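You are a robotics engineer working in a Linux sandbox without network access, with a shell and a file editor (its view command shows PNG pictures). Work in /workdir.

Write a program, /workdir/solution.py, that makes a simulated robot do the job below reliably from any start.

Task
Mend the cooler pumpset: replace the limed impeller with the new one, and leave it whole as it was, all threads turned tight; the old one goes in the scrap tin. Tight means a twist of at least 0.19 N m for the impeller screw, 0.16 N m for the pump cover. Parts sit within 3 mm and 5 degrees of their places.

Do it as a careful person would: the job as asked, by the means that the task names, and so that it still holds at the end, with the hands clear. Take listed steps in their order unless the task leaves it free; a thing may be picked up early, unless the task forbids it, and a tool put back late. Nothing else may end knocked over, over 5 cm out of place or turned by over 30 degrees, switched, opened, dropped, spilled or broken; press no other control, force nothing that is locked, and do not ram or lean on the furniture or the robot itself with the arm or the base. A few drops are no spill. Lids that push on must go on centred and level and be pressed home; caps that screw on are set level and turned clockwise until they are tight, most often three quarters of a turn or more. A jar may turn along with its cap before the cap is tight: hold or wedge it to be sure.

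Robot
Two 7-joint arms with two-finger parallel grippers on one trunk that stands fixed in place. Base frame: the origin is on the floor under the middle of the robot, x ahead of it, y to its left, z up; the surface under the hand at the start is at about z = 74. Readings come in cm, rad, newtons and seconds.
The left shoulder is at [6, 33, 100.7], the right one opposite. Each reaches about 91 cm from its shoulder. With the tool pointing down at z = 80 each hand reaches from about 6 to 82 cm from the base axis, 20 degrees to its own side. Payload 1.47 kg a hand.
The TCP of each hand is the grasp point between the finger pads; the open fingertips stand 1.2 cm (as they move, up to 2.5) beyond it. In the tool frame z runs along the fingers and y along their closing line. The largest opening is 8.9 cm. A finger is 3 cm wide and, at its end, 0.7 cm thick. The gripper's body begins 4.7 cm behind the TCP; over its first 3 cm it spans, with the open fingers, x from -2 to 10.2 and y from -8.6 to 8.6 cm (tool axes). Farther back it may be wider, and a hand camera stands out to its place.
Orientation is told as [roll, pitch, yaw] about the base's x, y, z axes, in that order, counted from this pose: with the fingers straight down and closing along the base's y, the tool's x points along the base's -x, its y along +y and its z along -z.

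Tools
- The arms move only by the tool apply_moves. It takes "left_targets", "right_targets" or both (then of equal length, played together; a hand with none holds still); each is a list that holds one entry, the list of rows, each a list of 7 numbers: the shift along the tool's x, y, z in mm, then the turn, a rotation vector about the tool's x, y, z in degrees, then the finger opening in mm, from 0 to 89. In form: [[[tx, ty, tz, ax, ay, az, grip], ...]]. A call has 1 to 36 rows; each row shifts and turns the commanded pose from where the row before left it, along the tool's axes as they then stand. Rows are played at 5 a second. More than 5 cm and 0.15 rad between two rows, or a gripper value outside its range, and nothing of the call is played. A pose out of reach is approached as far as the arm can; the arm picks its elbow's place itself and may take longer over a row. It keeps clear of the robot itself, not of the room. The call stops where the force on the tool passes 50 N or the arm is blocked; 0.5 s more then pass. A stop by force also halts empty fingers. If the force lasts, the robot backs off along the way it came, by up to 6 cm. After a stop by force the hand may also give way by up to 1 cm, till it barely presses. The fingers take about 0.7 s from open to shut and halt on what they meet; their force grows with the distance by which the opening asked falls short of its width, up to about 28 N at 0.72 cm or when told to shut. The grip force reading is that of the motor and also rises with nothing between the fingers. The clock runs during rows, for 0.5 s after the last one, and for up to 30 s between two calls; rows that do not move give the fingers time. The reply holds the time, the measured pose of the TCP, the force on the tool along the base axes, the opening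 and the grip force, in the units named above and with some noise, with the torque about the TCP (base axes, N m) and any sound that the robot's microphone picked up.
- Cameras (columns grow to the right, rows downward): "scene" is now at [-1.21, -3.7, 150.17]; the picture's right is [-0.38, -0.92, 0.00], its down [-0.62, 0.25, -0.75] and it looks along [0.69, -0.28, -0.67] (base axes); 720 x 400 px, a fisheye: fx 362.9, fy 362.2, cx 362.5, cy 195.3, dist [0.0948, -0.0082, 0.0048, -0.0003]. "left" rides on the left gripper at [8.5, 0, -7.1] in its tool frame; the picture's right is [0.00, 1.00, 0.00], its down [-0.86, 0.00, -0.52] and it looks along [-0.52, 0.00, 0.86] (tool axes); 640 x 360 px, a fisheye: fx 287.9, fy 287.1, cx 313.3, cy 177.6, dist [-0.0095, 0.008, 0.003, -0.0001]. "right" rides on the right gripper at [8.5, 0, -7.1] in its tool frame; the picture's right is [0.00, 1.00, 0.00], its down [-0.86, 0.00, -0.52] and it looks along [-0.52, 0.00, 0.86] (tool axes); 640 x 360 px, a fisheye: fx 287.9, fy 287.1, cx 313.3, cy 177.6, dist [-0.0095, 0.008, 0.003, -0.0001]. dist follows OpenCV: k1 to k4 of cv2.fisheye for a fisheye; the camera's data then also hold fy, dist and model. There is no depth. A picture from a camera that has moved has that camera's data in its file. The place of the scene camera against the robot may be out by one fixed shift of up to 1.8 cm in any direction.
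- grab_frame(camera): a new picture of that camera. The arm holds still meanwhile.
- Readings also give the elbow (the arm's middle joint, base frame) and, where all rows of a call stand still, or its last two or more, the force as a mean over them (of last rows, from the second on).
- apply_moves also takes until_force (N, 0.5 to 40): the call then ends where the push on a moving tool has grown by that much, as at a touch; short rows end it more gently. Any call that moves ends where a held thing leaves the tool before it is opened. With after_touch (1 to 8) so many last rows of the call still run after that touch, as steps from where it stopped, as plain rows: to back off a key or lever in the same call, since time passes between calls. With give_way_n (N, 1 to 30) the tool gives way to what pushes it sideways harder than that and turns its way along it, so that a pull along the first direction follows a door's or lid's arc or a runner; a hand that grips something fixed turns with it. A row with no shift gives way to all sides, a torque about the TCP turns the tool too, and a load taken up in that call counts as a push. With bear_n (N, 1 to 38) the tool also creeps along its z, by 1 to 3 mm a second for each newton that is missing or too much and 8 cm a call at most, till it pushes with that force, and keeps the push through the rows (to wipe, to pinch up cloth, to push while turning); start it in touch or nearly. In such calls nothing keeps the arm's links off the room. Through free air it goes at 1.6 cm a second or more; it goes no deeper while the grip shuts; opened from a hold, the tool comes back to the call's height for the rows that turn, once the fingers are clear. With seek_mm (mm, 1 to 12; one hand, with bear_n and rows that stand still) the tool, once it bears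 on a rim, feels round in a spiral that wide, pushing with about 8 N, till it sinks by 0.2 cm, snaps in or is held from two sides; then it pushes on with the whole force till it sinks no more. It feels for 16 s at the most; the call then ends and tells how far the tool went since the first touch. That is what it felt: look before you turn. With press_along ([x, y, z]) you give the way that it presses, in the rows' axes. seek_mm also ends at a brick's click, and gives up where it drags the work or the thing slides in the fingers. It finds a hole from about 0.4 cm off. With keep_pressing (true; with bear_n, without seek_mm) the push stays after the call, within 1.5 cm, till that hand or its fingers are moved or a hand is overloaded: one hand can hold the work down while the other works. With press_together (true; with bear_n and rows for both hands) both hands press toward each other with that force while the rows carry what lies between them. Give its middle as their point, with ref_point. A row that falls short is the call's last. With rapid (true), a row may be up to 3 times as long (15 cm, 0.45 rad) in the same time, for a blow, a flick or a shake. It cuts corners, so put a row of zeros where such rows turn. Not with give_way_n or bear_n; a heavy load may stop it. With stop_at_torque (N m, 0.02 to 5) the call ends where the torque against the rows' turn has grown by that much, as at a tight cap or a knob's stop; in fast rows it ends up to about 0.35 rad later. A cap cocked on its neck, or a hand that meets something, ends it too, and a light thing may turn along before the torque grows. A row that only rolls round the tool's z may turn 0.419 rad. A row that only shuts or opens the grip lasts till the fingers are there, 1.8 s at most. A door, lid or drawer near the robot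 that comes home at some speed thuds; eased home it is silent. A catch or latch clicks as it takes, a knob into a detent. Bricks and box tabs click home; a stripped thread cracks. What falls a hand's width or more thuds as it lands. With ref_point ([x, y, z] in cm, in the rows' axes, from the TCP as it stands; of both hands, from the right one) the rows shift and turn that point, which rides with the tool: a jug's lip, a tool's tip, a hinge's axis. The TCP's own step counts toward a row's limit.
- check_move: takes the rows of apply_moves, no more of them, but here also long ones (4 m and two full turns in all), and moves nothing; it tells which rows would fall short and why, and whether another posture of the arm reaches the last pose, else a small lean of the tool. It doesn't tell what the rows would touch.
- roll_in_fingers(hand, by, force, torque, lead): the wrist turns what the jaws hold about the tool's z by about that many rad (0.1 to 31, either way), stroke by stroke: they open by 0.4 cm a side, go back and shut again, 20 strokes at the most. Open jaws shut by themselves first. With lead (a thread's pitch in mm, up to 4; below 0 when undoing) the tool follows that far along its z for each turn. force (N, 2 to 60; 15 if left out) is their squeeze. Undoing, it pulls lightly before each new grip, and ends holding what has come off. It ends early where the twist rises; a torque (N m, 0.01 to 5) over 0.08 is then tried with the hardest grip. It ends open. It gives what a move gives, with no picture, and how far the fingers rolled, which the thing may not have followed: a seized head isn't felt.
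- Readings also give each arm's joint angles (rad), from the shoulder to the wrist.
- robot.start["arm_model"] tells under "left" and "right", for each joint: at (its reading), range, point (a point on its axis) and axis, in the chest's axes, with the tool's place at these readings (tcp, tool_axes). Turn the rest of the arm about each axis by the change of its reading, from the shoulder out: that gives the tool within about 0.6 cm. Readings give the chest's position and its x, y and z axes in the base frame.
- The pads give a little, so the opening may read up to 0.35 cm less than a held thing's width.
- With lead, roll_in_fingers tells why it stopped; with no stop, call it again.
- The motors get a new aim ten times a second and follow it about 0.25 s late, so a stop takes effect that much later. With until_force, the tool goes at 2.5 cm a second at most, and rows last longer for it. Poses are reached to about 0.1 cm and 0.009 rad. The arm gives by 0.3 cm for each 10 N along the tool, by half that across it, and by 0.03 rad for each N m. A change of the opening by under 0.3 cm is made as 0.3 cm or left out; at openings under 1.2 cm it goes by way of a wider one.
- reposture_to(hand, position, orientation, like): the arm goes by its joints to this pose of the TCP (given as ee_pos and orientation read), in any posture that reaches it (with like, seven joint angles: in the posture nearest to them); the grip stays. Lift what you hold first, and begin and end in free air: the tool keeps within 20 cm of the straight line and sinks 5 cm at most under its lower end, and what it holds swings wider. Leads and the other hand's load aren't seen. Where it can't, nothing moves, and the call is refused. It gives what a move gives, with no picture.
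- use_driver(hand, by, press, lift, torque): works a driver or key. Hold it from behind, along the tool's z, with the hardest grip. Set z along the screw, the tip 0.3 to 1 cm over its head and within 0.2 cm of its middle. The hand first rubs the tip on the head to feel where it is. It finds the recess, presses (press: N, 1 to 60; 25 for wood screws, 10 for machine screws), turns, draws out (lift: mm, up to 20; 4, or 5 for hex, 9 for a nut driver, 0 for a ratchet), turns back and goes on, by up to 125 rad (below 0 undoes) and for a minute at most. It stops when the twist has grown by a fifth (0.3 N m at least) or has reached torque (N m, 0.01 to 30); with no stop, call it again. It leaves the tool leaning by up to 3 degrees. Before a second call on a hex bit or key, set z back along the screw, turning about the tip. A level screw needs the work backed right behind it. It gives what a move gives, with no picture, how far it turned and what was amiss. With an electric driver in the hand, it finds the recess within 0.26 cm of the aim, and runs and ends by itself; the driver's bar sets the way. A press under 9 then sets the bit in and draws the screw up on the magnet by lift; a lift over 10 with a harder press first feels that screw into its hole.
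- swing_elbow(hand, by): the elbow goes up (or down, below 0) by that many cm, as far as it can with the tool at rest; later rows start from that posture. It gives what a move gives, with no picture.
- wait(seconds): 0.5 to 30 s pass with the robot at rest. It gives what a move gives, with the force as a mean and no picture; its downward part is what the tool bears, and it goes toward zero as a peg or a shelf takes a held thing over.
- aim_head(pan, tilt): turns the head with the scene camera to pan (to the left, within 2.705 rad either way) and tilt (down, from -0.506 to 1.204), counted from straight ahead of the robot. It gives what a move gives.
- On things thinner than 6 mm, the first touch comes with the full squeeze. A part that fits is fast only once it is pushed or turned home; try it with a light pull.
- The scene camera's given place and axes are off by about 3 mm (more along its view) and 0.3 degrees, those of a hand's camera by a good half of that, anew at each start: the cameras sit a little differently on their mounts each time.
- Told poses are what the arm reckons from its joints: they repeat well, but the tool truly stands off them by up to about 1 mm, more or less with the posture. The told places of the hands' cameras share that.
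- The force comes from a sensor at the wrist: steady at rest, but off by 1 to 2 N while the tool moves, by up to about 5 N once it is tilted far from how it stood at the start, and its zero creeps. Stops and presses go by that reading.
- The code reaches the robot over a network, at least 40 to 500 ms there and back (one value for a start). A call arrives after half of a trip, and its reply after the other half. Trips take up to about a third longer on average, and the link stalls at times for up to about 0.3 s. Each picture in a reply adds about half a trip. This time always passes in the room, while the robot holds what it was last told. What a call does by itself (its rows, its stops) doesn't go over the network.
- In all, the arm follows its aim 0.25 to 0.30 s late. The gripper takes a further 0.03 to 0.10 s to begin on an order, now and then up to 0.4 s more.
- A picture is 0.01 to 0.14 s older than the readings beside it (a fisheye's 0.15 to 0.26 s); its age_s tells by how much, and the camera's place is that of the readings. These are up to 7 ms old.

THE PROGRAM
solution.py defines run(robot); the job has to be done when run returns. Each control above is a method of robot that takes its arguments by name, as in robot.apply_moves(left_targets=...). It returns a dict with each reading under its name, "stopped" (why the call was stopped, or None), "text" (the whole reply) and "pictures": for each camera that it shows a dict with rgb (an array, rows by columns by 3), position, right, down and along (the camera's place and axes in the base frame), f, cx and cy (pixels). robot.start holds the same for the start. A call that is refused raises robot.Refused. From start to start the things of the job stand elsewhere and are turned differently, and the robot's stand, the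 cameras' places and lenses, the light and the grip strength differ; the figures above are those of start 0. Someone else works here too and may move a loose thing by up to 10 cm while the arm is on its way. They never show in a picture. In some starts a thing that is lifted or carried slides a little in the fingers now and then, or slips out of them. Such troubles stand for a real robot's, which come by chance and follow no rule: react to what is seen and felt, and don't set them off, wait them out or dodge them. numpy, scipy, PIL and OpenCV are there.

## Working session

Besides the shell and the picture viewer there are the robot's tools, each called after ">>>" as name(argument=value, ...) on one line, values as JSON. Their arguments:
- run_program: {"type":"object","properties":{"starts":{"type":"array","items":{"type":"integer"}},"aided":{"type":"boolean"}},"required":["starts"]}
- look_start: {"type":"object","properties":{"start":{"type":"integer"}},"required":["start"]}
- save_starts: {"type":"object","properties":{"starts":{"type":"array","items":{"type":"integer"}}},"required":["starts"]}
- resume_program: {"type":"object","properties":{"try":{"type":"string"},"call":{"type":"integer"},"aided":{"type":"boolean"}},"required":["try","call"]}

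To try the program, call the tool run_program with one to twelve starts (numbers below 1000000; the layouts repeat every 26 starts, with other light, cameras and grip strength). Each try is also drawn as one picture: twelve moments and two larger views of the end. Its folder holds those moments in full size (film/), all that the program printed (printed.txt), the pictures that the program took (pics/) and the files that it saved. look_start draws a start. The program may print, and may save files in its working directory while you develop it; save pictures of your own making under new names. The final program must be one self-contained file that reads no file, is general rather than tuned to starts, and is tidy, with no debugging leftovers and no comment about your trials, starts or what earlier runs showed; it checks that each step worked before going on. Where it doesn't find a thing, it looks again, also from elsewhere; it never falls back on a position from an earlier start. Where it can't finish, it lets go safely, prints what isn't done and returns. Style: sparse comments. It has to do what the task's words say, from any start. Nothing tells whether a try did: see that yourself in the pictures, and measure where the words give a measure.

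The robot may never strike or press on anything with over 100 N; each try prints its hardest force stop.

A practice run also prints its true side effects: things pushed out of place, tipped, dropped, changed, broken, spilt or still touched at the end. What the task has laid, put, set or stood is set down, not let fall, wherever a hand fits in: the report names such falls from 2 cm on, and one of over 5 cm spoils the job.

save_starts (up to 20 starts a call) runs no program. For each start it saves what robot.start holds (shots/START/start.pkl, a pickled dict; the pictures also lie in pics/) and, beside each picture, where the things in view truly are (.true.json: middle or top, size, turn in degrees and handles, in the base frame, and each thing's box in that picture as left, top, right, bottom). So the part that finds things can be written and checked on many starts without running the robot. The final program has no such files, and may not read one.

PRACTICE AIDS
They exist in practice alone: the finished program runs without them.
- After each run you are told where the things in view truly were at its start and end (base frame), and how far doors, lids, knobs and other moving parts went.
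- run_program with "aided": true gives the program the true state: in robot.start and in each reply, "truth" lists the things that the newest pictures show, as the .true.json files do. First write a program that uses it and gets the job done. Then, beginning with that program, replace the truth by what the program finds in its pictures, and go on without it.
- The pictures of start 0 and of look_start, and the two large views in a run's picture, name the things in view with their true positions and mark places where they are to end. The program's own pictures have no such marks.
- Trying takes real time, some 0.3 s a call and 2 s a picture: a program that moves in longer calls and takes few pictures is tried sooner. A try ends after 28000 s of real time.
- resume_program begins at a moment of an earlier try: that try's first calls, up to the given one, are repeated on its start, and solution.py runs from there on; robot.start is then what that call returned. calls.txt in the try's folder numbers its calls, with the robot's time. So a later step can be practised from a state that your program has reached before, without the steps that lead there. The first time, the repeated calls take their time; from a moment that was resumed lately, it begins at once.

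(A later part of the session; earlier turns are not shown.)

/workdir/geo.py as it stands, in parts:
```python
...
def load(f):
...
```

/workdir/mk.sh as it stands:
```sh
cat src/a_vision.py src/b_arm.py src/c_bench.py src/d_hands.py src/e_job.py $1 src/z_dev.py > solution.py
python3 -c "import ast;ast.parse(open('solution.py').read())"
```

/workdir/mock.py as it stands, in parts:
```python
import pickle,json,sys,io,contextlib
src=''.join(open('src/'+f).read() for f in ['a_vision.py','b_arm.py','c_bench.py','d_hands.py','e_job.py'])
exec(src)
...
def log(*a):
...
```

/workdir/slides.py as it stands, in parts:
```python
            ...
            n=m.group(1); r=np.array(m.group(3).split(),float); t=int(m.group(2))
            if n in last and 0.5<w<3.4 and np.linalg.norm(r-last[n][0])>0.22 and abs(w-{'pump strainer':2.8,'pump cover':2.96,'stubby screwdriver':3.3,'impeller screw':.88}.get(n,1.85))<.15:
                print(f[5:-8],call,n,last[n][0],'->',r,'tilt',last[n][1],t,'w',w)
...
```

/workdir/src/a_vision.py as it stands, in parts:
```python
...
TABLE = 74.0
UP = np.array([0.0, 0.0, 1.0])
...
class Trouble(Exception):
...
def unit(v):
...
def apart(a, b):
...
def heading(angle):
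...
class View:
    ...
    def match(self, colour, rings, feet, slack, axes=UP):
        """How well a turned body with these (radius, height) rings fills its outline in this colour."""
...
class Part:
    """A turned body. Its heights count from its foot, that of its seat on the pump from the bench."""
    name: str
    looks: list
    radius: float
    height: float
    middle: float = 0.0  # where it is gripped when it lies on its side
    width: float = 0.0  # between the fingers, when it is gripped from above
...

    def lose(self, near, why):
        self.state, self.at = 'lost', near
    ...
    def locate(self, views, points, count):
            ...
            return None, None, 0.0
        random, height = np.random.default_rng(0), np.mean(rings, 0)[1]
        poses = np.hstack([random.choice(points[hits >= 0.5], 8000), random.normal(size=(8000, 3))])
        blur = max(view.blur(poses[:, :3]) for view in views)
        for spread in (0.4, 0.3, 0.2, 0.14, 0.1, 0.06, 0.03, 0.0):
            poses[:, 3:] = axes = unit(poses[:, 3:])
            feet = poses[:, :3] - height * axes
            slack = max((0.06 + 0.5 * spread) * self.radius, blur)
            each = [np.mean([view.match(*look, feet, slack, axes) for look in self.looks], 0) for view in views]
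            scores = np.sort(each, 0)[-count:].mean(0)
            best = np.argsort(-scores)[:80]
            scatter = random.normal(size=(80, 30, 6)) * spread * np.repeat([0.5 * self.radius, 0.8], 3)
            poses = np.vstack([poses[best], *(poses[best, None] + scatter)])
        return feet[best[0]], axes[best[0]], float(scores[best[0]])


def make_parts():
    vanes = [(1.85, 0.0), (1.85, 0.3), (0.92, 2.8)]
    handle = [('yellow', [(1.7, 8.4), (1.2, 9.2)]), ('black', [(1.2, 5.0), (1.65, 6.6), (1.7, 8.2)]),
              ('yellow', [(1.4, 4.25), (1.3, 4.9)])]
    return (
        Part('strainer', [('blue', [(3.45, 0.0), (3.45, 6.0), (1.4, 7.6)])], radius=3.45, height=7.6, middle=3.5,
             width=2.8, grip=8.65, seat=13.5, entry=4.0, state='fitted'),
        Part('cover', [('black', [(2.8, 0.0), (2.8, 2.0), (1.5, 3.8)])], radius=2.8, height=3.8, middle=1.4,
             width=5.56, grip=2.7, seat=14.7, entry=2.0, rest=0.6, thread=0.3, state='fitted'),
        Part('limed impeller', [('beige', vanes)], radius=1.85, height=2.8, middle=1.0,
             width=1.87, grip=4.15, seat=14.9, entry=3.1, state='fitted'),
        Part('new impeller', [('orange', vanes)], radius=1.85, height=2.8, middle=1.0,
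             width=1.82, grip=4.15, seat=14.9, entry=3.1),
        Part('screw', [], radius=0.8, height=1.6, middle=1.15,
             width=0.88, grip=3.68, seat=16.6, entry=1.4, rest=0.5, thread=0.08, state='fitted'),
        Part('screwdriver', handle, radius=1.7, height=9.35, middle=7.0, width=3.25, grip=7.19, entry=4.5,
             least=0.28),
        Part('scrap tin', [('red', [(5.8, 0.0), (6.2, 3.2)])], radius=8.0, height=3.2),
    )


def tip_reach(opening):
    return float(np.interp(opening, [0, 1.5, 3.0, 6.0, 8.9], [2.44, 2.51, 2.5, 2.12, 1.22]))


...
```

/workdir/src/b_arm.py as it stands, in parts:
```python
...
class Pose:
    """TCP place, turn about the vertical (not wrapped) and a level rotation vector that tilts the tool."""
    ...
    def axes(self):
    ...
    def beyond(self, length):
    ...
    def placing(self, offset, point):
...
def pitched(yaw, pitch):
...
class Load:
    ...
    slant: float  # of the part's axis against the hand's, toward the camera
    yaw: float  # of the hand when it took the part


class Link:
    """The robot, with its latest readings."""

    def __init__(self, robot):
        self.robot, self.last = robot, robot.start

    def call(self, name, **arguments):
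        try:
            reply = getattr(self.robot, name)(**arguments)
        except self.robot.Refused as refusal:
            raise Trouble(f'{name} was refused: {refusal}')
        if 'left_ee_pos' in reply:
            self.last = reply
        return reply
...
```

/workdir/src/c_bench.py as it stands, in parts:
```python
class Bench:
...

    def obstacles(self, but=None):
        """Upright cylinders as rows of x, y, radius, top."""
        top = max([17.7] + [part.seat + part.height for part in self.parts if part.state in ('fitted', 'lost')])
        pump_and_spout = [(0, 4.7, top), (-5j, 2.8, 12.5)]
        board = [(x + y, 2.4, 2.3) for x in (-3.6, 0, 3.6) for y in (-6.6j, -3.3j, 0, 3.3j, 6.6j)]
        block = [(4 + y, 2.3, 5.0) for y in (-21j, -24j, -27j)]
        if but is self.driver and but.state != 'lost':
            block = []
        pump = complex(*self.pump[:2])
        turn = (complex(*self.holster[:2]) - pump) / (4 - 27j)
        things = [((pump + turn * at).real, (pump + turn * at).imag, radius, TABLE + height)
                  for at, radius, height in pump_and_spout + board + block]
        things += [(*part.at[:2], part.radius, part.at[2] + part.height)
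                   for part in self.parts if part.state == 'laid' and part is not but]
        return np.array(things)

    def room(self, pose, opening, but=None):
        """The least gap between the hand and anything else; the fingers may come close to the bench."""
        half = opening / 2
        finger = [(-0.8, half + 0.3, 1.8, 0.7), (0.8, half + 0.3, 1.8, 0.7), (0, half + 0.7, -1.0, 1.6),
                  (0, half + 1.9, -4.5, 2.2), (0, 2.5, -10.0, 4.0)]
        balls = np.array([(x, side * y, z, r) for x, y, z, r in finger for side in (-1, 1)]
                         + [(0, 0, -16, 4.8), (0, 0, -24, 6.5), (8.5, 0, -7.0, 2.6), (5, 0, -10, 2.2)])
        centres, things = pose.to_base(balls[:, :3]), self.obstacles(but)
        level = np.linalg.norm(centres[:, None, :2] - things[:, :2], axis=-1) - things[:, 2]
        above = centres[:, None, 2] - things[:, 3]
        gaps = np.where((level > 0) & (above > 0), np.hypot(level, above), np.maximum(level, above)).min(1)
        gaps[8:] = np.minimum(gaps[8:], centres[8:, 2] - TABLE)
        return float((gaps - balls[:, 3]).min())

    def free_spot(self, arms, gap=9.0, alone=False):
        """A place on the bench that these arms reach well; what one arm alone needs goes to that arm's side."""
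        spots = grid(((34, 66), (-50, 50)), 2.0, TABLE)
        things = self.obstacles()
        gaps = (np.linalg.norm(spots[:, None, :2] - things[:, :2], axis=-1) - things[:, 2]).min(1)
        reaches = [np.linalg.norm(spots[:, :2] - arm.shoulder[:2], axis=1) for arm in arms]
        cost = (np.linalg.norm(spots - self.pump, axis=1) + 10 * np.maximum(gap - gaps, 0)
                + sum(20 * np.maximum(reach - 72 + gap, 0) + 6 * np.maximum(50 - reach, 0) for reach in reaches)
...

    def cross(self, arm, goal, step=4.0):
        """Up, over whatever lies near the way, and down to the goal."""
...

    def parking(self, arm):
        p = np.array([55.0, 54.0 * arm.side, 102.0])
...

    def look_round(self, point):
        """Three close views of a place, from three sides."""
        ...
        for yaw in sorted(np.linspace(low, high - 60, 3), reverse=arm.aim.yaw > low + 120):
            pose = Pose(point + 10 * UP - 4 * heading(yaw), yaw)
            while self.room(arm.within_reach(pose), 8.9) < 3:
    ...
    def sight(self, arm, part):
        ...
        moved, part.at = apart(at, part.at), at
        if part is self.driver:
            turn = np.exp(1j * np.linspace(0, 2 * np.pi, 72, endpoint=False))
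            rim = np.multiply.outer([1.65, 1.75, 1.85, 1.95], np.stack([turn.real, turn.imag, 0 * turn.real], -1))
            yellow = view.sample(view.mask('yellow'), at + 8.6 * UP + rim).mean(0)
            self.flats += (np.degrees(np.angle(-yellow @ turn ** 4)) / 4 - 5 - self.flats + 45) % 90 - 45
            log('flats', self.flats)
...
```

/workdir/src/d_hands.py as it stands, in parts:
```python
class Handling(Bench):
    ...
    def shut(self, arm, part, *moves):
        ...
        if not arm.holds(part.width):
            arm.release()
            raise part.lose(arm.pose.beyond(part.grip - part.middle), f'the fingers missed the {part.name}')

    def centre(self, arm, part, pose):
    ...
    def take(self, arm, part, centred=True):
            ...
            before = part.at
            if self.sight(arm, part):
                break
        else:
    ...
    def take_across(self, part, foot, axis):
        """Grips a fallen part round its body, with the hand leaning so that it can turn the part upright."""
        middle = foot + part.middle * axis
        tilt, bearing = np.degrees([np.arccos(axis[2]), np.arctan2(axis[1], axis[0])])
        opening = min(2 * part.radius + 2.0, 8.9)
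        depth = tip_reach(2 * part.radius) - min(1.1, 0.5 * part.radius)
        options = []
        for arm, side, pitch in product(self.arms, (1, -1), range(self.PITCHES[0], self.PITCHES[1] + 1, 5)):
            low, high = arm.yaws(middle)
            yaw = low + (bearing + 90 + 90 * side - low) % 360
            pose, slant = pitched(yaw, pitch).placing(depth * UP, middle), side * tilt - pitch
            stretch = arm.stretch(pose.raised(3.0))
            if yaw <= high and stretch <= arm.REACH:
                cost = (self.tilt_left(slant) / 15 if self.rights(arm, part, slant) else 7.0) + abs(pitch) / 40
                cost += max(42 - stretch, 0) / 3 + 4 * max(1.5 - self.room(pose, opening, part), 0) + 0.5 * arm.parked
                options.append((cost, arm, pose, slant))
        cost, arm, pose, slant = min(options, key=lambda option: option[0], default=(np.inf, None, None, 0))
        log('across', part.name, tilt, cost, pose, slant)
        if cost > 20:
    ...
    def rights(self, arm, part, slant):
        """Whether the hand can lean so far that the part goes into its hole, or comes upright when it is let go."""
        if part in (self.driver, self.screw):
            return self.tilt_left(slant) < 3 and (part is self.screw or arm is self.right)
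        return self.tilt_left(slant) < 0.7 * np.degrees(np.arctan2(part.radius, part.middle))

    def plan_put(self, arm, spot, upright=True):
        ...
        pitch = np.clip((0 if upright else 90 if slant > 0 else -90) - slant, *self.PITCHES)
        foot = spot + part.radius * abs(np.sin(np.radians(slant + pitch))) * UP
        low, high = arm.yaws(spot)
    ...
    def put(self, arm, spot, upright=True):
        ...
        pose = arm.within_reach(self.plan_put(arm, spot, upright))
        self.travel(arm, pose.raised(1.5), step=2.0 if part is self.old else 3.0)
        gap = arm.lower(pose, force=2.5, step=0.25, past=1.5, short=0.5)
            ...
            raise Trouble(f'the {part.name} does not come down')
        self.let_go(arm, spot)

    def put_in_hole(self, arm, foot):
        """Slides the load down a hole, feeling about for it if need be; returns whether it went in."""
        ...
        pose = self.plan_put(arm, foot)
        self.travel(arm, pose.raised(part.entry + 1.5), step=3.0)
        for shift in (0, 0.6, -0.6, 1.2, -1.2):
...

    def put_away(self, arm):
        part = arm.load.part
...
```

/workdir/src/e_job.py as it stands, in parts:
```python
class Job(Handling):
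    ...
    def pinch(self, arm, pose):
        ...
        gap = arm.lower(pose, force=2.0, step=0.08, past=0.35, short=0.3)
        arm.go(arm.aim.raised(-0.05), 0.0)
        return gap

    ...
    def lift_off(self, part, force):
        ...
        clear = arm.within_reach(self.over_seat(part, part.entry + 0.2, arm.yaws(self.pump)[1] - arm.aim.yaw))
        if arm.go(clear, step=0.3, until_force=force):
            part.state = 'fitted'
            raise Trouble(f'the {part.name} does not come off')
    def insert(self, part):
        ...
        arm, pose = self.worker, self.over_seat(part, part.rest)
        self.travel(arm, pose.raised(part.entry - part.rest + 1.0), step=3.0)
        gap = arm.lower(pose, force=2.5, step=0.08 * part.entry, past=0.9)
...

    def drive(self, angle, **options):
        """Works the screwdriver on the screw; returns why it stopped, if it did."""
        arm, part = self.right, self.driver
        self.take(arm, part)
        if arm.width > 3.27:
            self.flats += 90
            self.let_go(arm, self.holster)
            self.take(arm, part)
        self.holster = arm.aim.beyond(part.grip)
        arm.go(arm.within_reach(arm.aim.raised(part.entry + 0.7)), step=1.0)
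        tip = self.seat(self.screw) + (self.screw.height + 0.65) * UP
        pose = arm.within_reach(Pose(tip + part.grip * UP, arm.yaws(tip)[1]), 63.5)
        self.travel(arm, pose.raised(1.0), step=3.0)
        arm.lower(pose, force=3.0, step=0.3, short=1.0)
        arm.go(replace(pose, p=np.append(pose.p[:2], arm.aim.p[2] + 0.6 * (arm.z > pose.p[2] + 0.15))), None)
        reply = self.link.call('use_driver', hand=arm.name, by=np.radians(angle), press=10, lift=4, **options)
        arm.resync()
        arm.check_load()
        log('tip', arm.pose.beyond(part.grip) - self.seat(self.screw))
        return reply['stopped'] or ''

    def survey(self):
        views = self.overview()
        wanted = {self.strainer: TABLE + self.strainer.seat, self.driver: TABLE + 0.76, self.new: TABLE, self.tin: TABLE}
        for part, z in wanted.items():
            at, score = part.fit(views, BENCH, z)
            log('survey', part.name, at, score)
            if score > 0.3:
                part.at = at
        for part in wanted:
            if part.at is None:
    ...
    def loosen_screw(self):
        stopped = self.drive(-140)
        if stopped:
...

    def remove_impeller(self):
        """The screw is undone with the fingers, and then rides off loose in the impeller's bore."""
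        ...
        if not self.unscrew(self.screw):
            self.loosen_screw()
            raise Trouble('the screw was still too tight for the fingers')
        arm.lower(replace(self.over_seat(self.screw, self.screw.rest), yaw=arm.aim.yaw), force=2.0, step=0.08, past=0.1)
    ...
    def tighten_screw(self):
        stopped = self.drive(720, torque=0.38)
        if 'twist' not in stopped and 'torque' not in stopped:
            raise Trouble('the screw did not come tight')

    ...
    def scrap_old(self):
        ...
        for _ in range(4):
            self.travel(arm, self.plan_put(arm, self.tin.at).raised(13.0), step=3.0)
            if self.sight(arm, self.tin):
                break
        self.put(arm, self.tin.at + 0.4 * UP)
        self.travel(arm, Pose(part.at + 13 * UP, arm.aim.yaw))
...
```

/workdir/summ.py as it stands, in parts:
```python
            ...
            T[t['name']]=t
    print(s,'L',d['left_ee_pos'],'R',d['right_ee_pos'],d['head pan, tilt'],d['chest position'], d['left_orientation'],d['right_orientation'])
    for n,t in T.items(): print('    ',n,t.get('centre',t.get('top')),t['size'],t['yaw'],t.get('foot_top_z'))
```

```bash
cd /workdir && cp -r src src_021 && python3 - <<'EOF'
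def sub(f,a,b):
    s=open(f).read()
    assert s.count(a)==1,(f,a,s.count(a))
    open(f,'w').write(s.replace(a,b))
def cut(f,a,b,new):
    s=open(f).read(); i=s.index(a); j=s.index(b,i) if b else len(s)
    open(f,'w').write(s[:i]+new+s[j:])
A,B,C,D,E=['src/'+x for x in('a_vision.py','b_arm.py','c_bench.py','d_hands.py','e_job.py')]

cut(A,"    name: str\n","    middle: float","""    name: str
    outline: list  # convex, as rings of radius and height
    looks: list  # colours, each with the rings that it fills
""")
sub(A,"""    def lose(self, near, why):""",'''    def __post_init__(self):
        self.radius, self.height = map(float, np.max(self.outline, 0))
        widening, rise = np.diff(self.outline, axis=0).T
        self.rests = np.append([0, 180], np.degrees(np.arctan2(rise, widening)))

    def sink(self, upright):
        """How far the part reaches below its foot, by the upward component of its axis."""
        radii, heights = np.array(self.outline).T
        upright = np.clip(upright, -1, 1)[..., None]
        return np.max(radii * np.sqrt(1 - upright ** 2) - heights * upright, -1)

    def lose(self, near, why):''')
cut(A,"        random, height = np.random","def make_parts",'''        random, height = np.random.default_rng(0), np.mean(rings, 0)[1]
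        tilts, bearings = np.radians(random.choice(self.rests, 8000)), random.uniform(0, 2 * np.pi, 8000)
        poses = np.column_stack([random.choice(points[hits >= 0.5], 8000), np.sin(tilts) * np.cos(bearings),
                                 np.sin(tilts) * np.sin(bearings), np.cos(tilts)])
        blur = max(view.blur(poses[:, :3]) for view in views)
        for spread in (0.4, 0.3, 0.2, 0.14, 0.1, 0.06, 0.03, 0.0):
            poses[:, 3:] = axes = unit(poses[:, 3:])
            aloft = poses[:, 2] - height * axes[:, 2] - self.sink(axes[:, 2]) - TABLE
            poses[:, 2] -= aloft * (aloft < 0.9)
            feet = poses[:, :3] - height * axes
            slack = max((0.06 + 0.5 * spread) * self.radius, blur)
            each = [np.mean([view.match(*look, feet, slack, axes) for look in self.looks], 0) for view in views]
            tipped = abs(np.degrees(np.arccos(axes[:, 2:])) - self.rests).min(1)
            scores = np.sort(each, 0)[-count:].mean(0) * np.where(aloft < 0.9, 1 - np.minimum(tipped, 10) / 150, 0.9)
            best = np.argsort(-scores)[:80]
            scatter = random.normal(size=(80, 30, 6)) * spread * np.repeat([0.5 * self.radius, 0.6], 3)
            poses = np.vstack([poses[best], *(poses[best, None] + scatter)])
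        return feet[best[0]], axes[best[0]], float(scores[best[0]])


''')
cut(A,"def make_parts","def tip_reach",'''def make_parts():
    cage = [(3.45, 0.0), (3.45, 6.0), (1.4, 7.6)]
    cap = [(2.8, 0.0), (2.8, 2.0), (1.5, 3.8)]
    vanes = [(1.85, 0.0), (1.85, 0.3), (0.92, 2.8)]
    bolt = [(0.2, 0.0), (0.8, 1.12), (0.44, 1.6)]
    handle = [('yellow', [(1.7, 8.4), (1.2, 9.2)]), ('black', [(1.2, 5.0), (1.65, 6.6), (1.7, 8.2)]),
              ('yellow', [(1.4, 4.25), (1.3, 4.9)])]
    return (
        Part('strainer', cage, [('blue', cage)], middle=3.5, width=2.8, grip=8.65, seat=13.5, entry=4.0,
             state='fitted'),
        Part('cover', cap, [('black', cap)], middle=1.4, width=5.56, grip=2.7, seat=14.7, entry=2.0,
             rest=0.6, thread=0.3, state='fitted'),
        Part('limed impeller', vanes, [('beige', vanes)], middle=1.0, width=1.87, grip=4.15, seat=14.9, entry=3.1,
             state='fitted'),
        Part('new impeller', vanes, [('orange', vanes)], middle=1.0, width=1.82, grip=4.15, seat=14.9, entry=3.1),
        Part('screw', bolt, [], middle=1.15, width=0.88, grip=3.68, seat=16.6, entry=1.4,
             rest=0.5, thread=0.08, state='fitted'),
        Part('screwdriver', [(0.2, 0.0), (1.7, 8.4), (1.2, 9.35)], handle, middle=7.0, width=3.25, grip=7.19, entry=4.5,
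             least=0.28),
        Part('scrap tin', [(7.0, 0.0), (8.0, 3.2)], [('red', [(5.8, 0.0), (6.2, 3.2)])]),
    )


''')

sub(B,'''    yaw: float  # of the hand when it took the part
''','''    yaw: float  # of the hand when it took the part

    def balls(self):
        axis, side = np.array([np.sin(np.radians(self.slant)), 0, -np.cos(np.radians(self.slant))]), np.eye(3)[1]
        spokes = [side, -side, np.cross(axis, side), np.cross(side, axis)]
        return np.array([(*(self.foot + h * axis + r * spoke), 0) for r, h in self.part.outline for spoke in spokes])


def hand_balls(opening):
    """Balls in the tool frame that cover the hand, as rows of x, y, z, radius; the first eight are the fingers."""
    half = opening / 2
    finger = [(-0.8, half + 0.3, 1.8, 0.7), (0.8, half + 0.3, 1.8, 0.7), (0, half + 0.7, -1.0, 1.6),
              (0, half + 1.9, -4.5, 2.2), (0, 2.5, -10.0, 4.0)]
    return np.array([(x, side * y, z, r) for x, y, z, r in finger for side in (-1, 1)]
                    + [(0, 0, -16, 4.8), (0, 0, -24, 6.5), (8.5, 0, -7.0, 2.6), (5, 0, -10, 2.2)])
''')

cut(C,"    def obstacles(","    def free_spot",'''    def obstacles(self, but=None):
        """Upright cylinders as rows of x, y, radius, top."""
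        top = max([17.7] + [part.seat + part.height for part in self.parts if part.state == 'fitted' or part.seat
                            and part.state == 'lost' and (part.at is None or part.at[2] > TABLE + 10)])
        pump_and_spout = [(0, 4.7, top), (-5j, 2.8, 12.5)]
        board = [(x + y, 2.4, 2.3) for x in (-3.6, 0, 3.6) for y in (-6.6j, -3.3j, 0, 3.3j, 6.6j)]
        block = [(4 + y, 2.3, 5.0) for y in (-21j, -24j, -27j)]
        card = [(30 + y, 7.0, 27.0) for y in (8j, 16j, 24j, 32j, 40j)]
        pump = complex(*self.pump[:2])
        turn = (complex(*self.holster[:2]) - pump) / (4 - 27j)
        things = [((pump + turn * at).real, (pump + turn * at).imag, radius, TABLE + height)
                  for at, radius, height in pump_and_spout + board + block + card]
        things += [(*part.at[:2], part.radius, part.at[2] + part.height)
                   for part in self.parts if part.state == 'laid' and part is not but]
        return np.array(things)

    def room(self, pose, opening, but=None):
        """The least gap between the hand and anything else; the fingers may come close to the bench."""
        balls, things = hand_balls(opening), self.obstacles(but)
        centres = pose.to_base(balls[:, :3])
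        level = np.linalg.norm(centres[:, None, :2] - things[:, :2], axis=-1) - things[:, 2]
        above = centres[:, None, 2] - things[:, 3]
        gaps = np.where((level > 0) & (above > 0), np.hypot(level, above), np.maximum(level, above)).min(1)
        gaps[8:] = np.minimum(gaps[8:], centres[8:, 2] - TABLE)
        return float((gaps - balls[:, 3]).min())

    def clear_height(self, arm, pose, things):
        """The least height of the TCP, at this place and attitude, that keeps hand and load well clear."""
        balls = hand_balls(max(arm.opening, arm.width))
        if arm.load:
            balls = np.vstack([balls, arm.load.balls()])
        centres, wide = pose.to_base(balls[:, :3]), balls[:, 3:]
        level = np.linalg.norm(centres[:, None, :2] - things[:, :2], axis=-1) - things[:, 2]
        tops = np.where(level < wide + 3.5, things[:, 3] + 3.0, TABLE + 4.5).max(1)
        return pose.p[2] + float(np.max(tops + wide[:, 0] - centres[:, 2]))

''')
cut(C,"    def cross(","    def parking",'''    def route(self, arm, start, goal, bulge):
        """The cost and the poses of a way that bends aside by so much; a load stays as low as it can."""
        count = int(max((apart(start.p, goal.p) + abs(bulge)) / 3.0, np.linalg.norm(goal.tilt - start.tilt) / 7)) + 2
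        first, last = start.yaw, goal.yaw
        if min(apart(start.p, arm.shoulder), apart(goal.p, arm.shoulder)) < 54 or bulge:
            # Near its highest yaw the arm swings its elbow out, and would twist round close by the shoulder.
            first, last = (min(pose.yaw, arm.yaws(pose.p)[1] - 60) for pose in (start, goal))
        if start.p[2] < goal.p[2]:
            first = np.clip(first, last - 7 * count, last + 7 * count)
        else:
            last = np.clip(last, first - 7 * count, first + 7 * count)
        legs = [(start.yaw, first, 0, 0), (first, last, 0, 1), (last, goal.yaw, 1, 1)]
        marks = [np.linspace((a, begin), (b, end), count if begin < end else int(np.ceil(abs(b - a) / 23)), False)
                 for a, b, begin, end in legs]
        aside, poses = bulge * np.cross(UP, unit((goal.p - start.p) * [1, 1, 0])), []
        for yaw, share in np.vstack([*marks, (goal.yaw, 1)]):
            pose = start.toward(goal, share)
            poses.append(Pose(pose.p + aside * 4 * share * (1 - share), yaw, pose.tilt))
        places, things = np.array([pose.p for pose in poses]), self.obstacles()
        wanted = np.minimum(places[:, 2], min(start.p[2], goal.p[2]) if arm.load else np.inf)
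        wanted = np.maximum(wanted, [self.clear_height(arm, pose, things) for pose in poses])
        way = np.append(0, np.cumsum(np.linalg.norm(np.diff(places[:, :2], axis=0), axis=1)))
        heights = np.max(wanted - 2.5 * np.maximum(abs(way - way[:, None]) - 2.0, 0), 1)
        poses = [pose.raised(z - pose.p[2]) for pose, z in zip(poses, heights)]
        climb = abs(np.diff([start.p[2], *heights, goal.p[2]])).sum()
        awkward = [max(arm.stretch(pose) - arm.REACH, 46 - apart(pose.p, arm.shoulder), 36 - pose.p[0], 0)
                   for pose in poses]
        aloft = np.diff(way) @ (heights[1:] - heights.min()) * bool(arm.load)
        return way[-1] + climb + 0.2 * aloft + 2 * sum(awkward), poses

    def cross(self, arm, goal, step=4.0):
        """Goes over or round whatever lies in the way."""
        arm.parked = False
        if not arm.load and (arm.twisted or arm.read('joint angles')[1] < -0.5 and arm.z > 105):
            if arm.z < 104:
                arm.go(arm.within_reach(arm.aim.raised(104 - arm.z)))
            arm.unwind(self.parking(arm))
        routes = [self.route(arm, arm.aim, goal, bulge) for bulge in (0, 6, -6, 12, -12, 18, -18)]
        poses = min(routes, key=lambda route: route[0])[1]
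        if poses[0].p[2] > arm.aim.p[2] + 1:
            poses.insert(0, poses[0])
        if poses[-1].p[2] > goal.p[2] + 1:
            poses += [poses[-1], goal.raised(1.0)]
        arm.go(*map(arm.within_reach, [*poses, goal]), None, step=step)

''')

cut(D,"        middle = foot + part.middle * axis\n        tilt, bearing","            stretch = arm.stretch(pose.raised(3.0))",'''        middle = foot + part.middle * axis
        tilt, bearing = np.degrees([np.arccos(axis[2]), np.arctan2(axis[1], axis[0])])
        opening = min(2 * part.radius + 2.0, 8.9)
        depth = part.middle * axis[2] + part.sink(axis[2]) - 0.15
        pitches = [0] if part is self.screw else range(self.PITCHES[0], self.PITCHES[1] + 1, 5)
        options = []
        for arm, side, pitch in product(self.arms, (1, -1), pitches):
            # The lowest corner of the fingers goes down to whatever the part lies on.
            level, steep = abs(heading(pitch)[:2]) + 1e-6
            inward = min(1.5, 0.5 * depth / steep)
            offset = np.array([-1.05 if part is self.screw else np.sign(pitch) * (1.5 - inward), 0,
                               tip_reach(2 * part.radius) - min(2.0, (depth - inward * steep) / level)])
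            low, high = arm.yaws(middle)
            yaw = low - 15 + (bearing + 90 + 90 * side - low + 15) % 360
            pose, slant = pitched(yaw, pitch).placing(offset, middle), side * tilt - pitch
''')
sub(D,"if yaw <= high and stretch <= arm.REACH:","if yaw <= high + 15 and stretch <= arm.REACH:")
sub(D,"""        if part in (self.driver, self.screw):
            return self.tilt_left(slant) < 3 and (part is self.screw or arm is self.right)
""","""        if part is self.driver:
            return self.tilt_left(slant) < 3 and arm is self.right
        if part is self.screw:
            return self.tilt_left(slant) < 15
""")
sub(D,"foot = spot + part.radius * abs(np.sin(np.radians(slant + pitch))) * UP","foot = spot + part.sink(np.cos(np.radians(slant + pitch))) * UP * (abs(slant + pitch) > 1)")
cut(D,"        self.travel(arm, pose.raised(1.5), step=2.0 if","        self.let_go(arm, spot)\n\n    def put_in","""        self.travel(arm, pose.raised(3.0), step=3.0)
        gap = arm.lower(pose, force=2.5, step=0.3, past=1.5, short=0.5)
        log('put', part.name, spot, gap)
""")
cut(D,"        self.travel(arm, pose.raised(part.entry + 1.5), step=3.0)","    def put_away",'''        self.travel(arm, pose.raised(part.entry + 2.5), step=3.0)
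        for shift in (0, 0.6, -0.6, 1.2, -1.2) if part is self.driver else (0, 0.3, -0.3):
            trial = replace(pose, p=pose.p + shift * heading(pose.yaw))
            arm.go(arm.aim.raised(0.4 * bool(shift)), replace(trial, p=np.append(trial.p[:2], arm.aim.p[2] + 0.4)))
            gap = arm.lower(trial, force=1.3 * part.entry, step=0.07 * part.entry, past=0.6, short=0.3 * part.entry)
            if gap > 0.3 * part.entry and part is self.driver:
                arm.go(None, None, None, bear_n=5, seek_mm=5, press_along=(-UP @ trial.axes).tolist())
                gap = arm.lower(arm.aim.raised(pose.p[2] - arm.z), force=6.0, step=0.3, past=0.6, short=1.2)
            log('hole', part.name, shift, gap)
            if gap < 0.65 * part.entry:
                self.let_go(arm, foot)
                part.state, part.at = 'laid' if part is self.driver else 'riding', foot
                return True
        return False

''')

sub(E,"""        arm.go(arm.aim.raised(-0.05), 0.0)
        return gap""","""        if arm.go(arm.aim.raised(-0.05), 0.0, empty=True):
            arm.go(0.0)
        return gap""")
sub(E,"""        if arm.go(clear, step=0.3, until_force=force):
            part.state = 'fitted'""","""        if all(arm.go(clear, step=0.3, until_force=force) for _ in range(3)):
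            part.state = 'fitted'""")
sub(E,"self.travel(arm, pose.raised(part.entry - part.rest + 1.0), step=3.0)","self.travel(arm, pose.raised(part.entry - part.rest + 1.5), step=3.0)")
cut(E,"    def drive(","    def survey(",'''    def drive(self, angle, **options):
        """Works the screwdriver on the screw; returns whether it turned so far or, with a torque, came tight."""
        arm, part = self.right, self.driver
        self.take(arm, part)
        if arm.width > 3.27:
            self.flats += 90
            self.let_go(arm, self.holster)
            self.take(arm, part)
        self.holster = arm.aim.beyond(part.grip)
        arm.go(arm.within_reach(arm.aim.raised(part.entry + 0.7)), step=1.0)
        recess = self.seat(self.screw) + (self.screw.height - 0.2) * UP
        for short in (0.0, 0.15, 0.0, 0.25):
            aim = recess - short * heading(arm.bearing(recess))
            pose = arm.within_reach(Pose(aim + part.grip * UP, arm.yaws(aim)[1]), 63.3)
            over = [pose.placing((part.grip + height) * UP, aim) for height in (3.4, 0.85)]
            self.travel(arm, over[0], step=3.0)
            if arm.lower(over[1], force=3.0, step=0.4, short=0.15) > 0.15:
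                raise Trouble('the screwdriver has slid in the fingers')
            arm.go(None, None)
            reply = self.link.call('use_driver', hand=arm.name, by=np.radians(angle), press=10, lift=4, **options)
            arm.resync()
            arm.check_load()
            why = reply['stopped'] or ''
            log('tip', arm.pose.beyond(part.grip) - self.seat(self.screw))
            if apart(arm.pose.beyond(part.grip), recess) < 0.45:
                if 'twist' in why or 'torque' in why if options else not why:
                    return True
        return False

''')
cut(E,"        stopped = self.drive(-140)","    def remove_impeller",'''        if not self.drive(-140):
            raise Trouble('the screwdriver does not turn the screw')

''')
sub(E,"""            self.loosen_screw()
""","""            arm.release()
            self.loosen_screw()
""")
cut(E,"        stopped = self.drive(720","            raise Trouble('the screw did not come tight')","        if not self.drive(720, torque=0.38):\n")
sub(E,"self.travel(arm, self.plan_put(arm, self.tin.at).raised(13.0), step=3.0)","self.travel(arm, self.plan_put(arm, self.tin.at).raised(9.0), step=3.0)")
sub(E,"""        self.sight(arm, part)
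        if apart(part.at, self.tin.at) > 4.0:""","""        self.sight(arm, self.tin)
        self.sight(arm, part)
        if apart(part.at, self.tin.at) > 4.0:""")
EOF
python3 mock.py
```

```text
0 [ 43 -19] [(56, -22), (50, -8), (44, 2)] t 543 calls 171 pics 14 stretch 64.21 j7 2.88 
1 [ 47 -23] [(58, -28), (50, -10), (50, 2)] t 548 calls 174 pics 14 stretch 62.43 j7 2.62 
2 [ 51 -17] [(50, -6), (56, -28), (50, 8)] t 543 calls 171 pics 14 stretch 64.40 j7 2.62 
3 [ 52 -19] [(50, -8), (56, -30), (50, 6)] t 532 calls 168 pics 14 stretch 64.21 j7 2.62 
4 [51  1] [(56, 22), (50, 12), (52, -10)] t 550 calls 172 pics 14 stretch 64.21 j7 2.88 
5 [ 45 -19] [(56, -22), (50, -8), (48, 4)] t 541 calls 171 pics 14 stretch 64.21 j7 2.88 
6 [ 60 -24] [(50, -10), (56, -36), (52, 4)] t 541 calls 171 pics 14 stretch 62.43 j7 2.88 
7 [ 59 -23] [(50, -10), (56, -34), (52, 4), (40, 4)] t 567 calls 181 pics 15 stretch 62.43 j7 2.74 
8 [ 76 -12] [(56, -22), (50, -8), (50, 4), (46, 14)] t 563 calls 179 pics 15 stretch 64.37 j7 2.88 
9 [ 53 -20] [(50, -8), (58, -30), (50, 6)] t 537 calls 168 pics 14 stretch 64.40 j7 2.62 
10 [53 -7] [(54, 20), (50, 8), (44, -2)] t 547 calls 171 pics 14 stretch 64.21 j7 2.62 
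11 [ 49 -18] [(58, -28), (50, -8), (52, 4)] t 539 calls 171 pics 14 stretch 62.43 j7 2.62 
12 [ 70 -17] [(56, -22), (50, -8), (50, 4), (46, 14)] t 562 calls 178 pics 15 stretch 64.21 j7 2.88 
13 [ 77 -19] [(58, -28), (50, -10), (52, 4), (40, 4)] t 563 calls 178 pics 15 stretch 64.39 j7 2.62 
14 [ 56 -22] [(50, -8), (56, -34), (48, 4)] t 542 calls 171 pics 14 stretch 64.21 j7 2.62 
15 [ 56 -28] [(50, -10), (58, -40), (44, 2)] t 543 calls 171 pics 14 stretch 62.43 j7 2.62 
16 [47 -6] [(50, 8), (54, 18), (54, 0), (50, -6), (54, 18)] t 582 calls 185 pics 16 stretch 64.21 j7 2.62 
17 [ 57 -18] [(58, -30), (54, -8), (56, 4), (62, -42)] t 559 calls 178 pics 15 stretch 64.39 j7 2.62 
18 [ 51 -24] [(50, -8), (58, -16), (50, 6)] t 542 calls 171 pics 14 stretch 64.40 j7 2.62 
19 [ 54 -11] [(58, -28), (58, -42), (50, 0), (50, 12)] t 567 calls 178 pics 15 stretch 64.38 j7 2.95 
20 [50 -6] [(58, -18), (58, -32), (50, 4)] t 543 calls 171 pics 14 stretch 64.40 j7 2.62 
21 [ 70 -23] [(58, -28), (50, -10), (52, 4), (40, 4)] t 569 calls 181 pics 15 stretch 62.43 j7 2.62 
22 [ 72 -18] [(56, -22), (50, -8), (50, 4)] t 541 calls 171 pics 14 stretch 64.21 j7 2.88 
23 [ 71 -21] [(58, -28), (50, -10), (52, 4), (40, 4)] t 562 calls 178 pics 15 stretch 64.36 j7 2.62 
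24 [ 38 -13] [(58, -18), (50, -8), (50, 4)] t 541 calls 171 pics 14 stretch 64.40 j7 2.62 
25 [50 -6] [(58, -28), (58, -42), (52, 4)] t 538 calls 171 pics 14 stretch 62.43 j7 2.62 
```

```bash
cd /workdir && python3 - <<'EOF'
def sub(f,a,b):
    s=open(f).read()
    assert s.count(a)==1,(f,a,s.count(a))
    open(f,'w').write(s.replace(a,b))
A,B,C,D,E=['src/'+x for x in('a_vision.py','b_arm.py','c_bench.py','d_hands.py','e_job.py')]
sub(C,"""        top = max([17.7] + [part.seat + part.height for part in self.parts if part.state == 'fitted' or part.seat
                            and part.state == 'lost' and (part.at is None or part.at[2] > TABLE + 10)])
""","""        top = max([17.7] + [part.seat + part.height for part in self.parts if part.state == 'fitted'
                            or part.state == 'lost' and (part.at is None or apart(part.at, self.pump) < 8)])
""")
sub(E,"""            if arm.lower(over[1], force=3.0, step=0.4, short=0.15) > 0.15:
                raise Trouble('the screwdriver has slid in the fingers')
            arm.go(None, None)
""","""            early = arm.lower(over[1], force=3.0, step=0.4, short=0.15)
            if early > 1.0:
                raise Trouble('the screwdriver has slid in the fingers')
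            arm.go(pose.placing((part.grip + 0.85 + (early + 0.6) * (early > 0.15)) * UP, aim), None, None)
""")
sub(C,"        poses = min(routes, key=lambda route: route[0])[1]\n","        poses = min(routes, key=lambda route: route[0])[1]\n        log('route', arm.name, arm.load and arm.load.part.name, int(np.argmin([r[0] for r in routes])), arm.aim.p.round(), goal.p.round(), [int(p.p[2]) for p in poses])\n")
EOF
python3 mock.py 8 | grep "route" | cut -c1-200; python3 mock.py 4 | grep "route" | grep -v None | cut -c1-200
```

```text
  >> route left None 0 [ 55.  54. 102.] [ 55.  54. 102.] [102, 102, 102, 102, 102, 102, 102, 102]
  >> route right None 0 [ 55. -54. 102.] [ 65.  -5. 100.] [102, 101, 101, 101, 101, 101, 101, 101, 100, 100, 100, 100, 100, 100, 100, 100, 100, 100, 100]
  >> route right None 0 [65. -5. 96.] [ 65.  -5. 100.] [100, 100, 100]
  >> route right strainer 0 [ 65.  -5. 100.] [ 56. -22.  86.] [104, 104, 104, 104, 104, 104, 104, 104, 103, 97, 91, 87, 87]
  >> route right None 0 [ 56. -22.  84.] [65. -5. 97.] [87, 87, 87, 87, 87, 87, 87, 87, 87, 87, 89, 90, 96, 98, 98, 98, 98, 98]
  >> route right cover 0 [65. -5. 94.] [50. -8. 80.] [97, 97, 97, 97, 97, 97, 97, 97, 97, 92, 88, 88]
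  >> route right None 2 [50. -8. 80.] [ 69. -32.  88.] [90, 90, 90, 90, 90, 90, 90, 90, 89, 87, 87, 87, 87, 87, 87, 87, 88, 89, 89, 89, 89]
  >> route right screwdriver 0 [ 69. -32.  87.] [ 65.  -5. 103.] [89, 89, 89, 89, 89, 89, 89, 89, 89, 90, 90, 95, 101, 102, 102, 102, 102]
  >> route right screwdriver 0 [ 65.  -5. 100.] [ 69. -32.  89.] [102, 102, 102, 102, 101, 95, 90, 90, 89, 89, 89, 89, 89, 89, 89, 89, 89]
  >> route right None 0 [ 69. -32.  88.] [65. -5. 97.] [89, 89, 89, 89, 89, 89, 90, 91, 96, 97, 97, 97, 97, 97]
  >> route right limed impeller 0 [65. -5. 96.] [50.  4. 81.] [98, 98, 98, 98, 98, 97, 91, 85]
  >> route right None 2 [50.  4. 80.] [ 77. -12.  84.] [82, 82, 87, 93, 96, 97, 97, 97, 97, 97, 97, 97, 97, 97, 95, 93]
  >> route right new impeller 5 [ 77. -12.  78.] [46. 14. 81.] [88, 92, 93, 93, 93, 93, 92, 89, 89, 89, 89, 84, 84, 84, 84, 84, 84, 83, 83, 83, 82, 82]
  >> route right None 0 [46. 14. 80.] [46. 14. 84.] [84, 84, 84, 84]
  >> route right new impeller 0 [46. 14. 78.] [65. -5. 98.] [82, 82, 83, 83, 83, 90, 97, 98, 98, 98, 98]
  >> route right None 0 [65. -5. 94.] [50.  4. 84.] [97, 97, 97, 97, 95, 91, 85, 84, 84, 84, 84, 84]
  >> route right screw 0 [50.  4. 81.] [65. -5. 97.] [83, 84, 91, 97, 98, 98, 98, 98]
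  >> route right None 0 [65. -5. 94.] [ 69. -32.  88.] [97, 97, 97, 97, 97, 96, 90, 90, 89, 89, 89, 89]
  >> route right screwdriver 0 [ 69. -32.  87.] [ 65.  -5. 103.] [89, 89, 89, 89, 89, 89, 89, 89, 89, 90, 90, 95, 101, 102, 102, 102, 102]
  >> route right screwdriver 0 [ 65.  -5. 100.] [ 69. -32.  89.] [102, 102, 102, 102, 101, 95, 90, 90, 89, 89, 89, 89, 89, 89, 89, 89, 89]
  >> route right None 1 [ 69. -32.  88.] [50. -8. 84.] [89, 89, 88, 87, 87, 87, 87, 87, 87, 87, 87, 87, 85, 91, 92, 92, 92]
  >> route right cover 0 [50. -8. 77.] [65. -5. 95.] [90, 90, 90, 90, 90, 90, 92, 97, 97, 97, 97, 97, 97, 97, 97, 97]
  >> route right None 0 [65. -5. 95.] [ 56. -22.  89.] [98, 98, 98, 98, 97, 96, 95, 89, 88]
  >> route right strainer 0 [ 56. -22.  83.] [ 65.  -5. 102.] [90, 91, 97, 103, 104, 104, 104, 104, 104, 104, 104, 104]
  >> route right None 0 [65. -5. 97.] [ 55. -54. 102.] [100, 100, 100, 100, 100, 100, 100, 98, 98, 98, 99, 99, 99, 99, 100, 100, 100, 100, 101, 101, 101, 102]
  >> route left None 0 [ 55.  54. 102.] [50.  4. 84.] [102, 101, 100, 99, 98, 97, 96, 95, 94, 93, 92, 91, 90, 89, 88, 87, 86, 85, 84, 84, 84]
  >> route left limed impeller 0 [50.  4. 78.] [73. 18. 87.] [82, 82, 82, 82, 82, 82, 84, 84, 84, 84, 84]
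  >> route left limed impeller 0 [73. 18. 87.] [73. 18. 82.] [84, 84, 84]
  >> route left None 0 [73. 18. 80.] [73. 18. 87.] [87, 87, 87]
  >> route left None 0 [73. 18. 87.] [ 55.  54. 102.] [87, 88, 89, 90, 91, 92, 93, 94, 95, 96, 97, 98, 99, 100, 101, 102]
  >> route left strainer 0 [ 65.   5. 100.] [56. 22. 86.] [104, 104, 104, 104, 104, 104, 104, 104, 103, 97, 91, 87, 87]
  >> route left cover 0 [65.  5. 94.] [50. 12. 80.] [97, 97, 97, 97, 97, 97, 97, 97, 96, 91, 90, 90]
  >> route right screwdriver 1 [ 69. -22.  87.] [ 64.   4. 103.] [89, 89, 89, 89, 89, 89, 89, 90, 90, 91, 96, 101, 102, 102, 102, 102, 102, 102]
  >> route right screwdriver 0 [ 64.   5. 100.] [ 69. -22.  89.] [102, 102, 102, 102, 100, 94, 89, 89, 89, 89, 89, 89, 89, 89, 89, 89, 89]
  >> route left limed impeller 0 [65.  5. 96.] [ 52. -10.  81.] [98, 98, 98, 98, 97, 94, 90, 90, 89, 89]
  >> route left new impeller 0 [52.  2. 78.] [65.  5. 98.] [92, 92, 92, 92, 92, 92, 92, 92, 92, 92, 98, 98, 98, 98, 98, 98]
  >> route left screw 0 [ 52. -10.  81.] [65.  5. 97.] [89, 89, 90, 90, 94, 97, 98, 98, 98, 98]
  >> route right screwdriver 1 [ 69. -22.  87.] [ 64.   4. 103.] [89, 89, 89, 89, 89, 89, 89, 90, 90, 91, 96, 101, 102, 102, 102, 102, 102, 102]
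  >> route right screwdriver 0 [ 64.   5. 100.] [ 69. -22.  89.] [102, 102, 102, 102, 100, 94, 89, 89, 89, 89, 89, 89, 89, 89, 89, 89, 89]
  >> route left cover 0 [50. 12. 77.] [65.  5. 95.] [90, 90, 90, 90, 90, 91, 96, 97, 97, 97, 97, 97, 97, 97, 97]
  >> route left strainer 0 [56. 22. 83.] [ 65.   5. 102.] [87, 87, 91, 97, 103, 104, 104, 104, 104, 104, 104, 104, 104]
  >> route left limed impeller 3 [ 52. -10.  78.] [67. 36. 87.] [90, 93, 93, 93, 91, 85, 82, 82, 82, 82, 82, 82, 82, 82, 82, 82, 82, 84, 84, 84, 84, 84]
  >> route left limed impeller 0 [67. 35. 87.] [67. 36. 82.] [84, 84, 84]
```

```bash
cd /workdir && python3 - <<'EOF'
def sub(f,a,b):
    s=open(f).read()
    assert s.count(a)==1,(f,a,s.count(a))
    open(f,'w').write(s.replace(a,b))
A,B,C,D,E=['src/'+x for x in('a_vision.py','b_arm.py','c_bench.py','d_hands.py','e_job.py')]
sub(C,"level < wide + 3.5","level < wide + 2.4")
sub(C,"def look_round(self, point):","def look_round(self, point, height=10.0):")
sub(C,"Pose(point + 10 * UP - 4 * heading(yaw), yaw)","Pose(point + height * UP - 0.4 * (20 - height) * heading(yaw) * 1.0, yaw)")
EOF
python3 - <<'EOF'
import numpy as np
# camera at tool x=+8.5 -> base: -8.5*heading(yaw); looks along (-0.52,0,0.86) tool => +0.52*heading
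for h,off in((10,4),(10,-4),(4,4),(4,0),(4,-1.5),(10,-1.8)):
    lat=8.5+off; v=7.1+h; print(h,off,'view angle',np.degrees(np.arctan2(lat,v)).round(),'axis 31','dist',np.hypot(lat,v).round(1),'fingertip angle',np.degrees(np.arctan2(8.5,8.3)).round())
EOF
```

```text
10 4 view angle 36.0 axis 31 dist 21.2 fingertip angle 46.0
10 -4 view angle 15.0 axis 31 dist 17.7 fingertip angle 46.0
4 4 view angle 48.0 axis 31 dist 16.7 fingertip angle 46.0
4 0 view angle 37.0 axis 31 dist 14.0 fingertip angle 46.0
4 -1.5 view angle 32.0 axis 31 dist 13.1 fingertip angle 46.0
10 -1.8 view angle 21.0 axis 31 dist 18.4 fingertip angle 46.0
```

```bash
cd /workdir && python3 - <<'EOF'
def sub(f,a,b):
    s=open(f).read()
    assert s.count(a)==1,(f,a,s.count(a))
    open(f,'w').write(s.replace(a,b))
sub('src/c_bench.py',"point + height * UP - 0.4 * (20 - height) * heading(yaw) * 1.0","point + height * UP + (3.5 - 0.7 * height) * heading(yaw)")
EOF
cat > src/t_tumble.py <<'EOF'


def run(robot):
    job = Job(robot)
    rng = np.random.default_rng(int(abs(robot.start['left_ee_pos'][0] * 1000 + robot.start['right_ee_pos'][2] * 37000)))

    def persist(step):
        for _ in range(4):
            try:
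                job.clear_up()
                log('STEP', step.__name__)
                return step()
            except Trouble as t:
                log('TROUBLE', t)
        print('stuck in', step.__name__)
        for p in job.parts:
            if p.state == 'lost':
                print('GONE', p.name); log('GONE', p.name)
                p.state = 'gone'
        raise Trouble('stuck')

    def drop(arm, spot, z, pitch):
        part = arm.load.part
        low, high = arm.yaws(spot)
        yaw = low + 150 + rng.uniform(-70, 70) if pitch else np.clip(arm.aim.yaw, low, high - 60)
        pose = replace(pitched(yaw, pitch), p=np.array([spot[0], spot[1], z]))
        job.travel(arm, pose)
        log('DROP', part.name)
        arm.go(min(arm.width + 3, 8.9), None, None, None, None, None)
        part.lose(np.append(spot[:2], TABLE + 2), '')

    def open_place(arm):
        for _ in range(5000):
            p = np.array([rng.uniform(46, 62), rng.uniform(-30, 30), TABLE])
            th = job.obstacles()
            if (np.linalg.norm(p[:2] - th[:, :2], axis=1) - th[:, 2]).min() > 5 and 50 < apart(p, arm.shoulder) < 61:
                return p

    def off(step, part, z, pitch):
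        def go():
            step()
            arm = job.worker
            if arm.load:
                drop(arm, open_place(arm), z, -pitch)
        go.__name__ = step.__name__
        return go

    def where():
        return np.array(_state['seen']['impeller screw'][0])

    def screw():
        for k in range(3):
            job.overview()
            log('SCREW overview', where())
            for h in (10.0, 4.0):
                job.look_round(where(), h)
                log('SCREW views', h, where(), _state['seen']['impeller screw'][1])
            p = where()
            if k == 2 or p[2] < 70:
                break
            if p[2] > 76:
                job.pick_screw()
                arm = job.worker
            else:
                arm = min(job.arms, key=lambda one: abs(apart(one.shoulder, p) - 52))
                arm.opening = 3.0
                pose = Pose(np.append(p[:2], TABLE + 2.68), float(np.mean(arm.yaws(p))) + rng.uniform(-90, 60))
                job.travel(arm, pose.raised(3))
                arm.lower(pose, step=0.4)
                arm.go(0.0)
                if arm.width < 0.3:
                    arm.go(2.0)
                    continue
                job.hold(arm, job.screw, pose)
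            drop(arm, open_place(arm), 83, -rng.uniform(0, 30))
            job.screw.state = 'gone'

    def last():
        pass

    with suppress(Trouble):
        for step in (job.survey, job.locate_pump, off(job.remove_strainer, job.strainer, 88, 75), off(job.remove_cover, job.cover, 84, 85),
                     job.loosen_screw, off(job.remove_impeller, job.old, 85, 80), screw):
            persist(step)
EOF
sh mk.sh src/t_tumble.py
```

```text
(no output)
```

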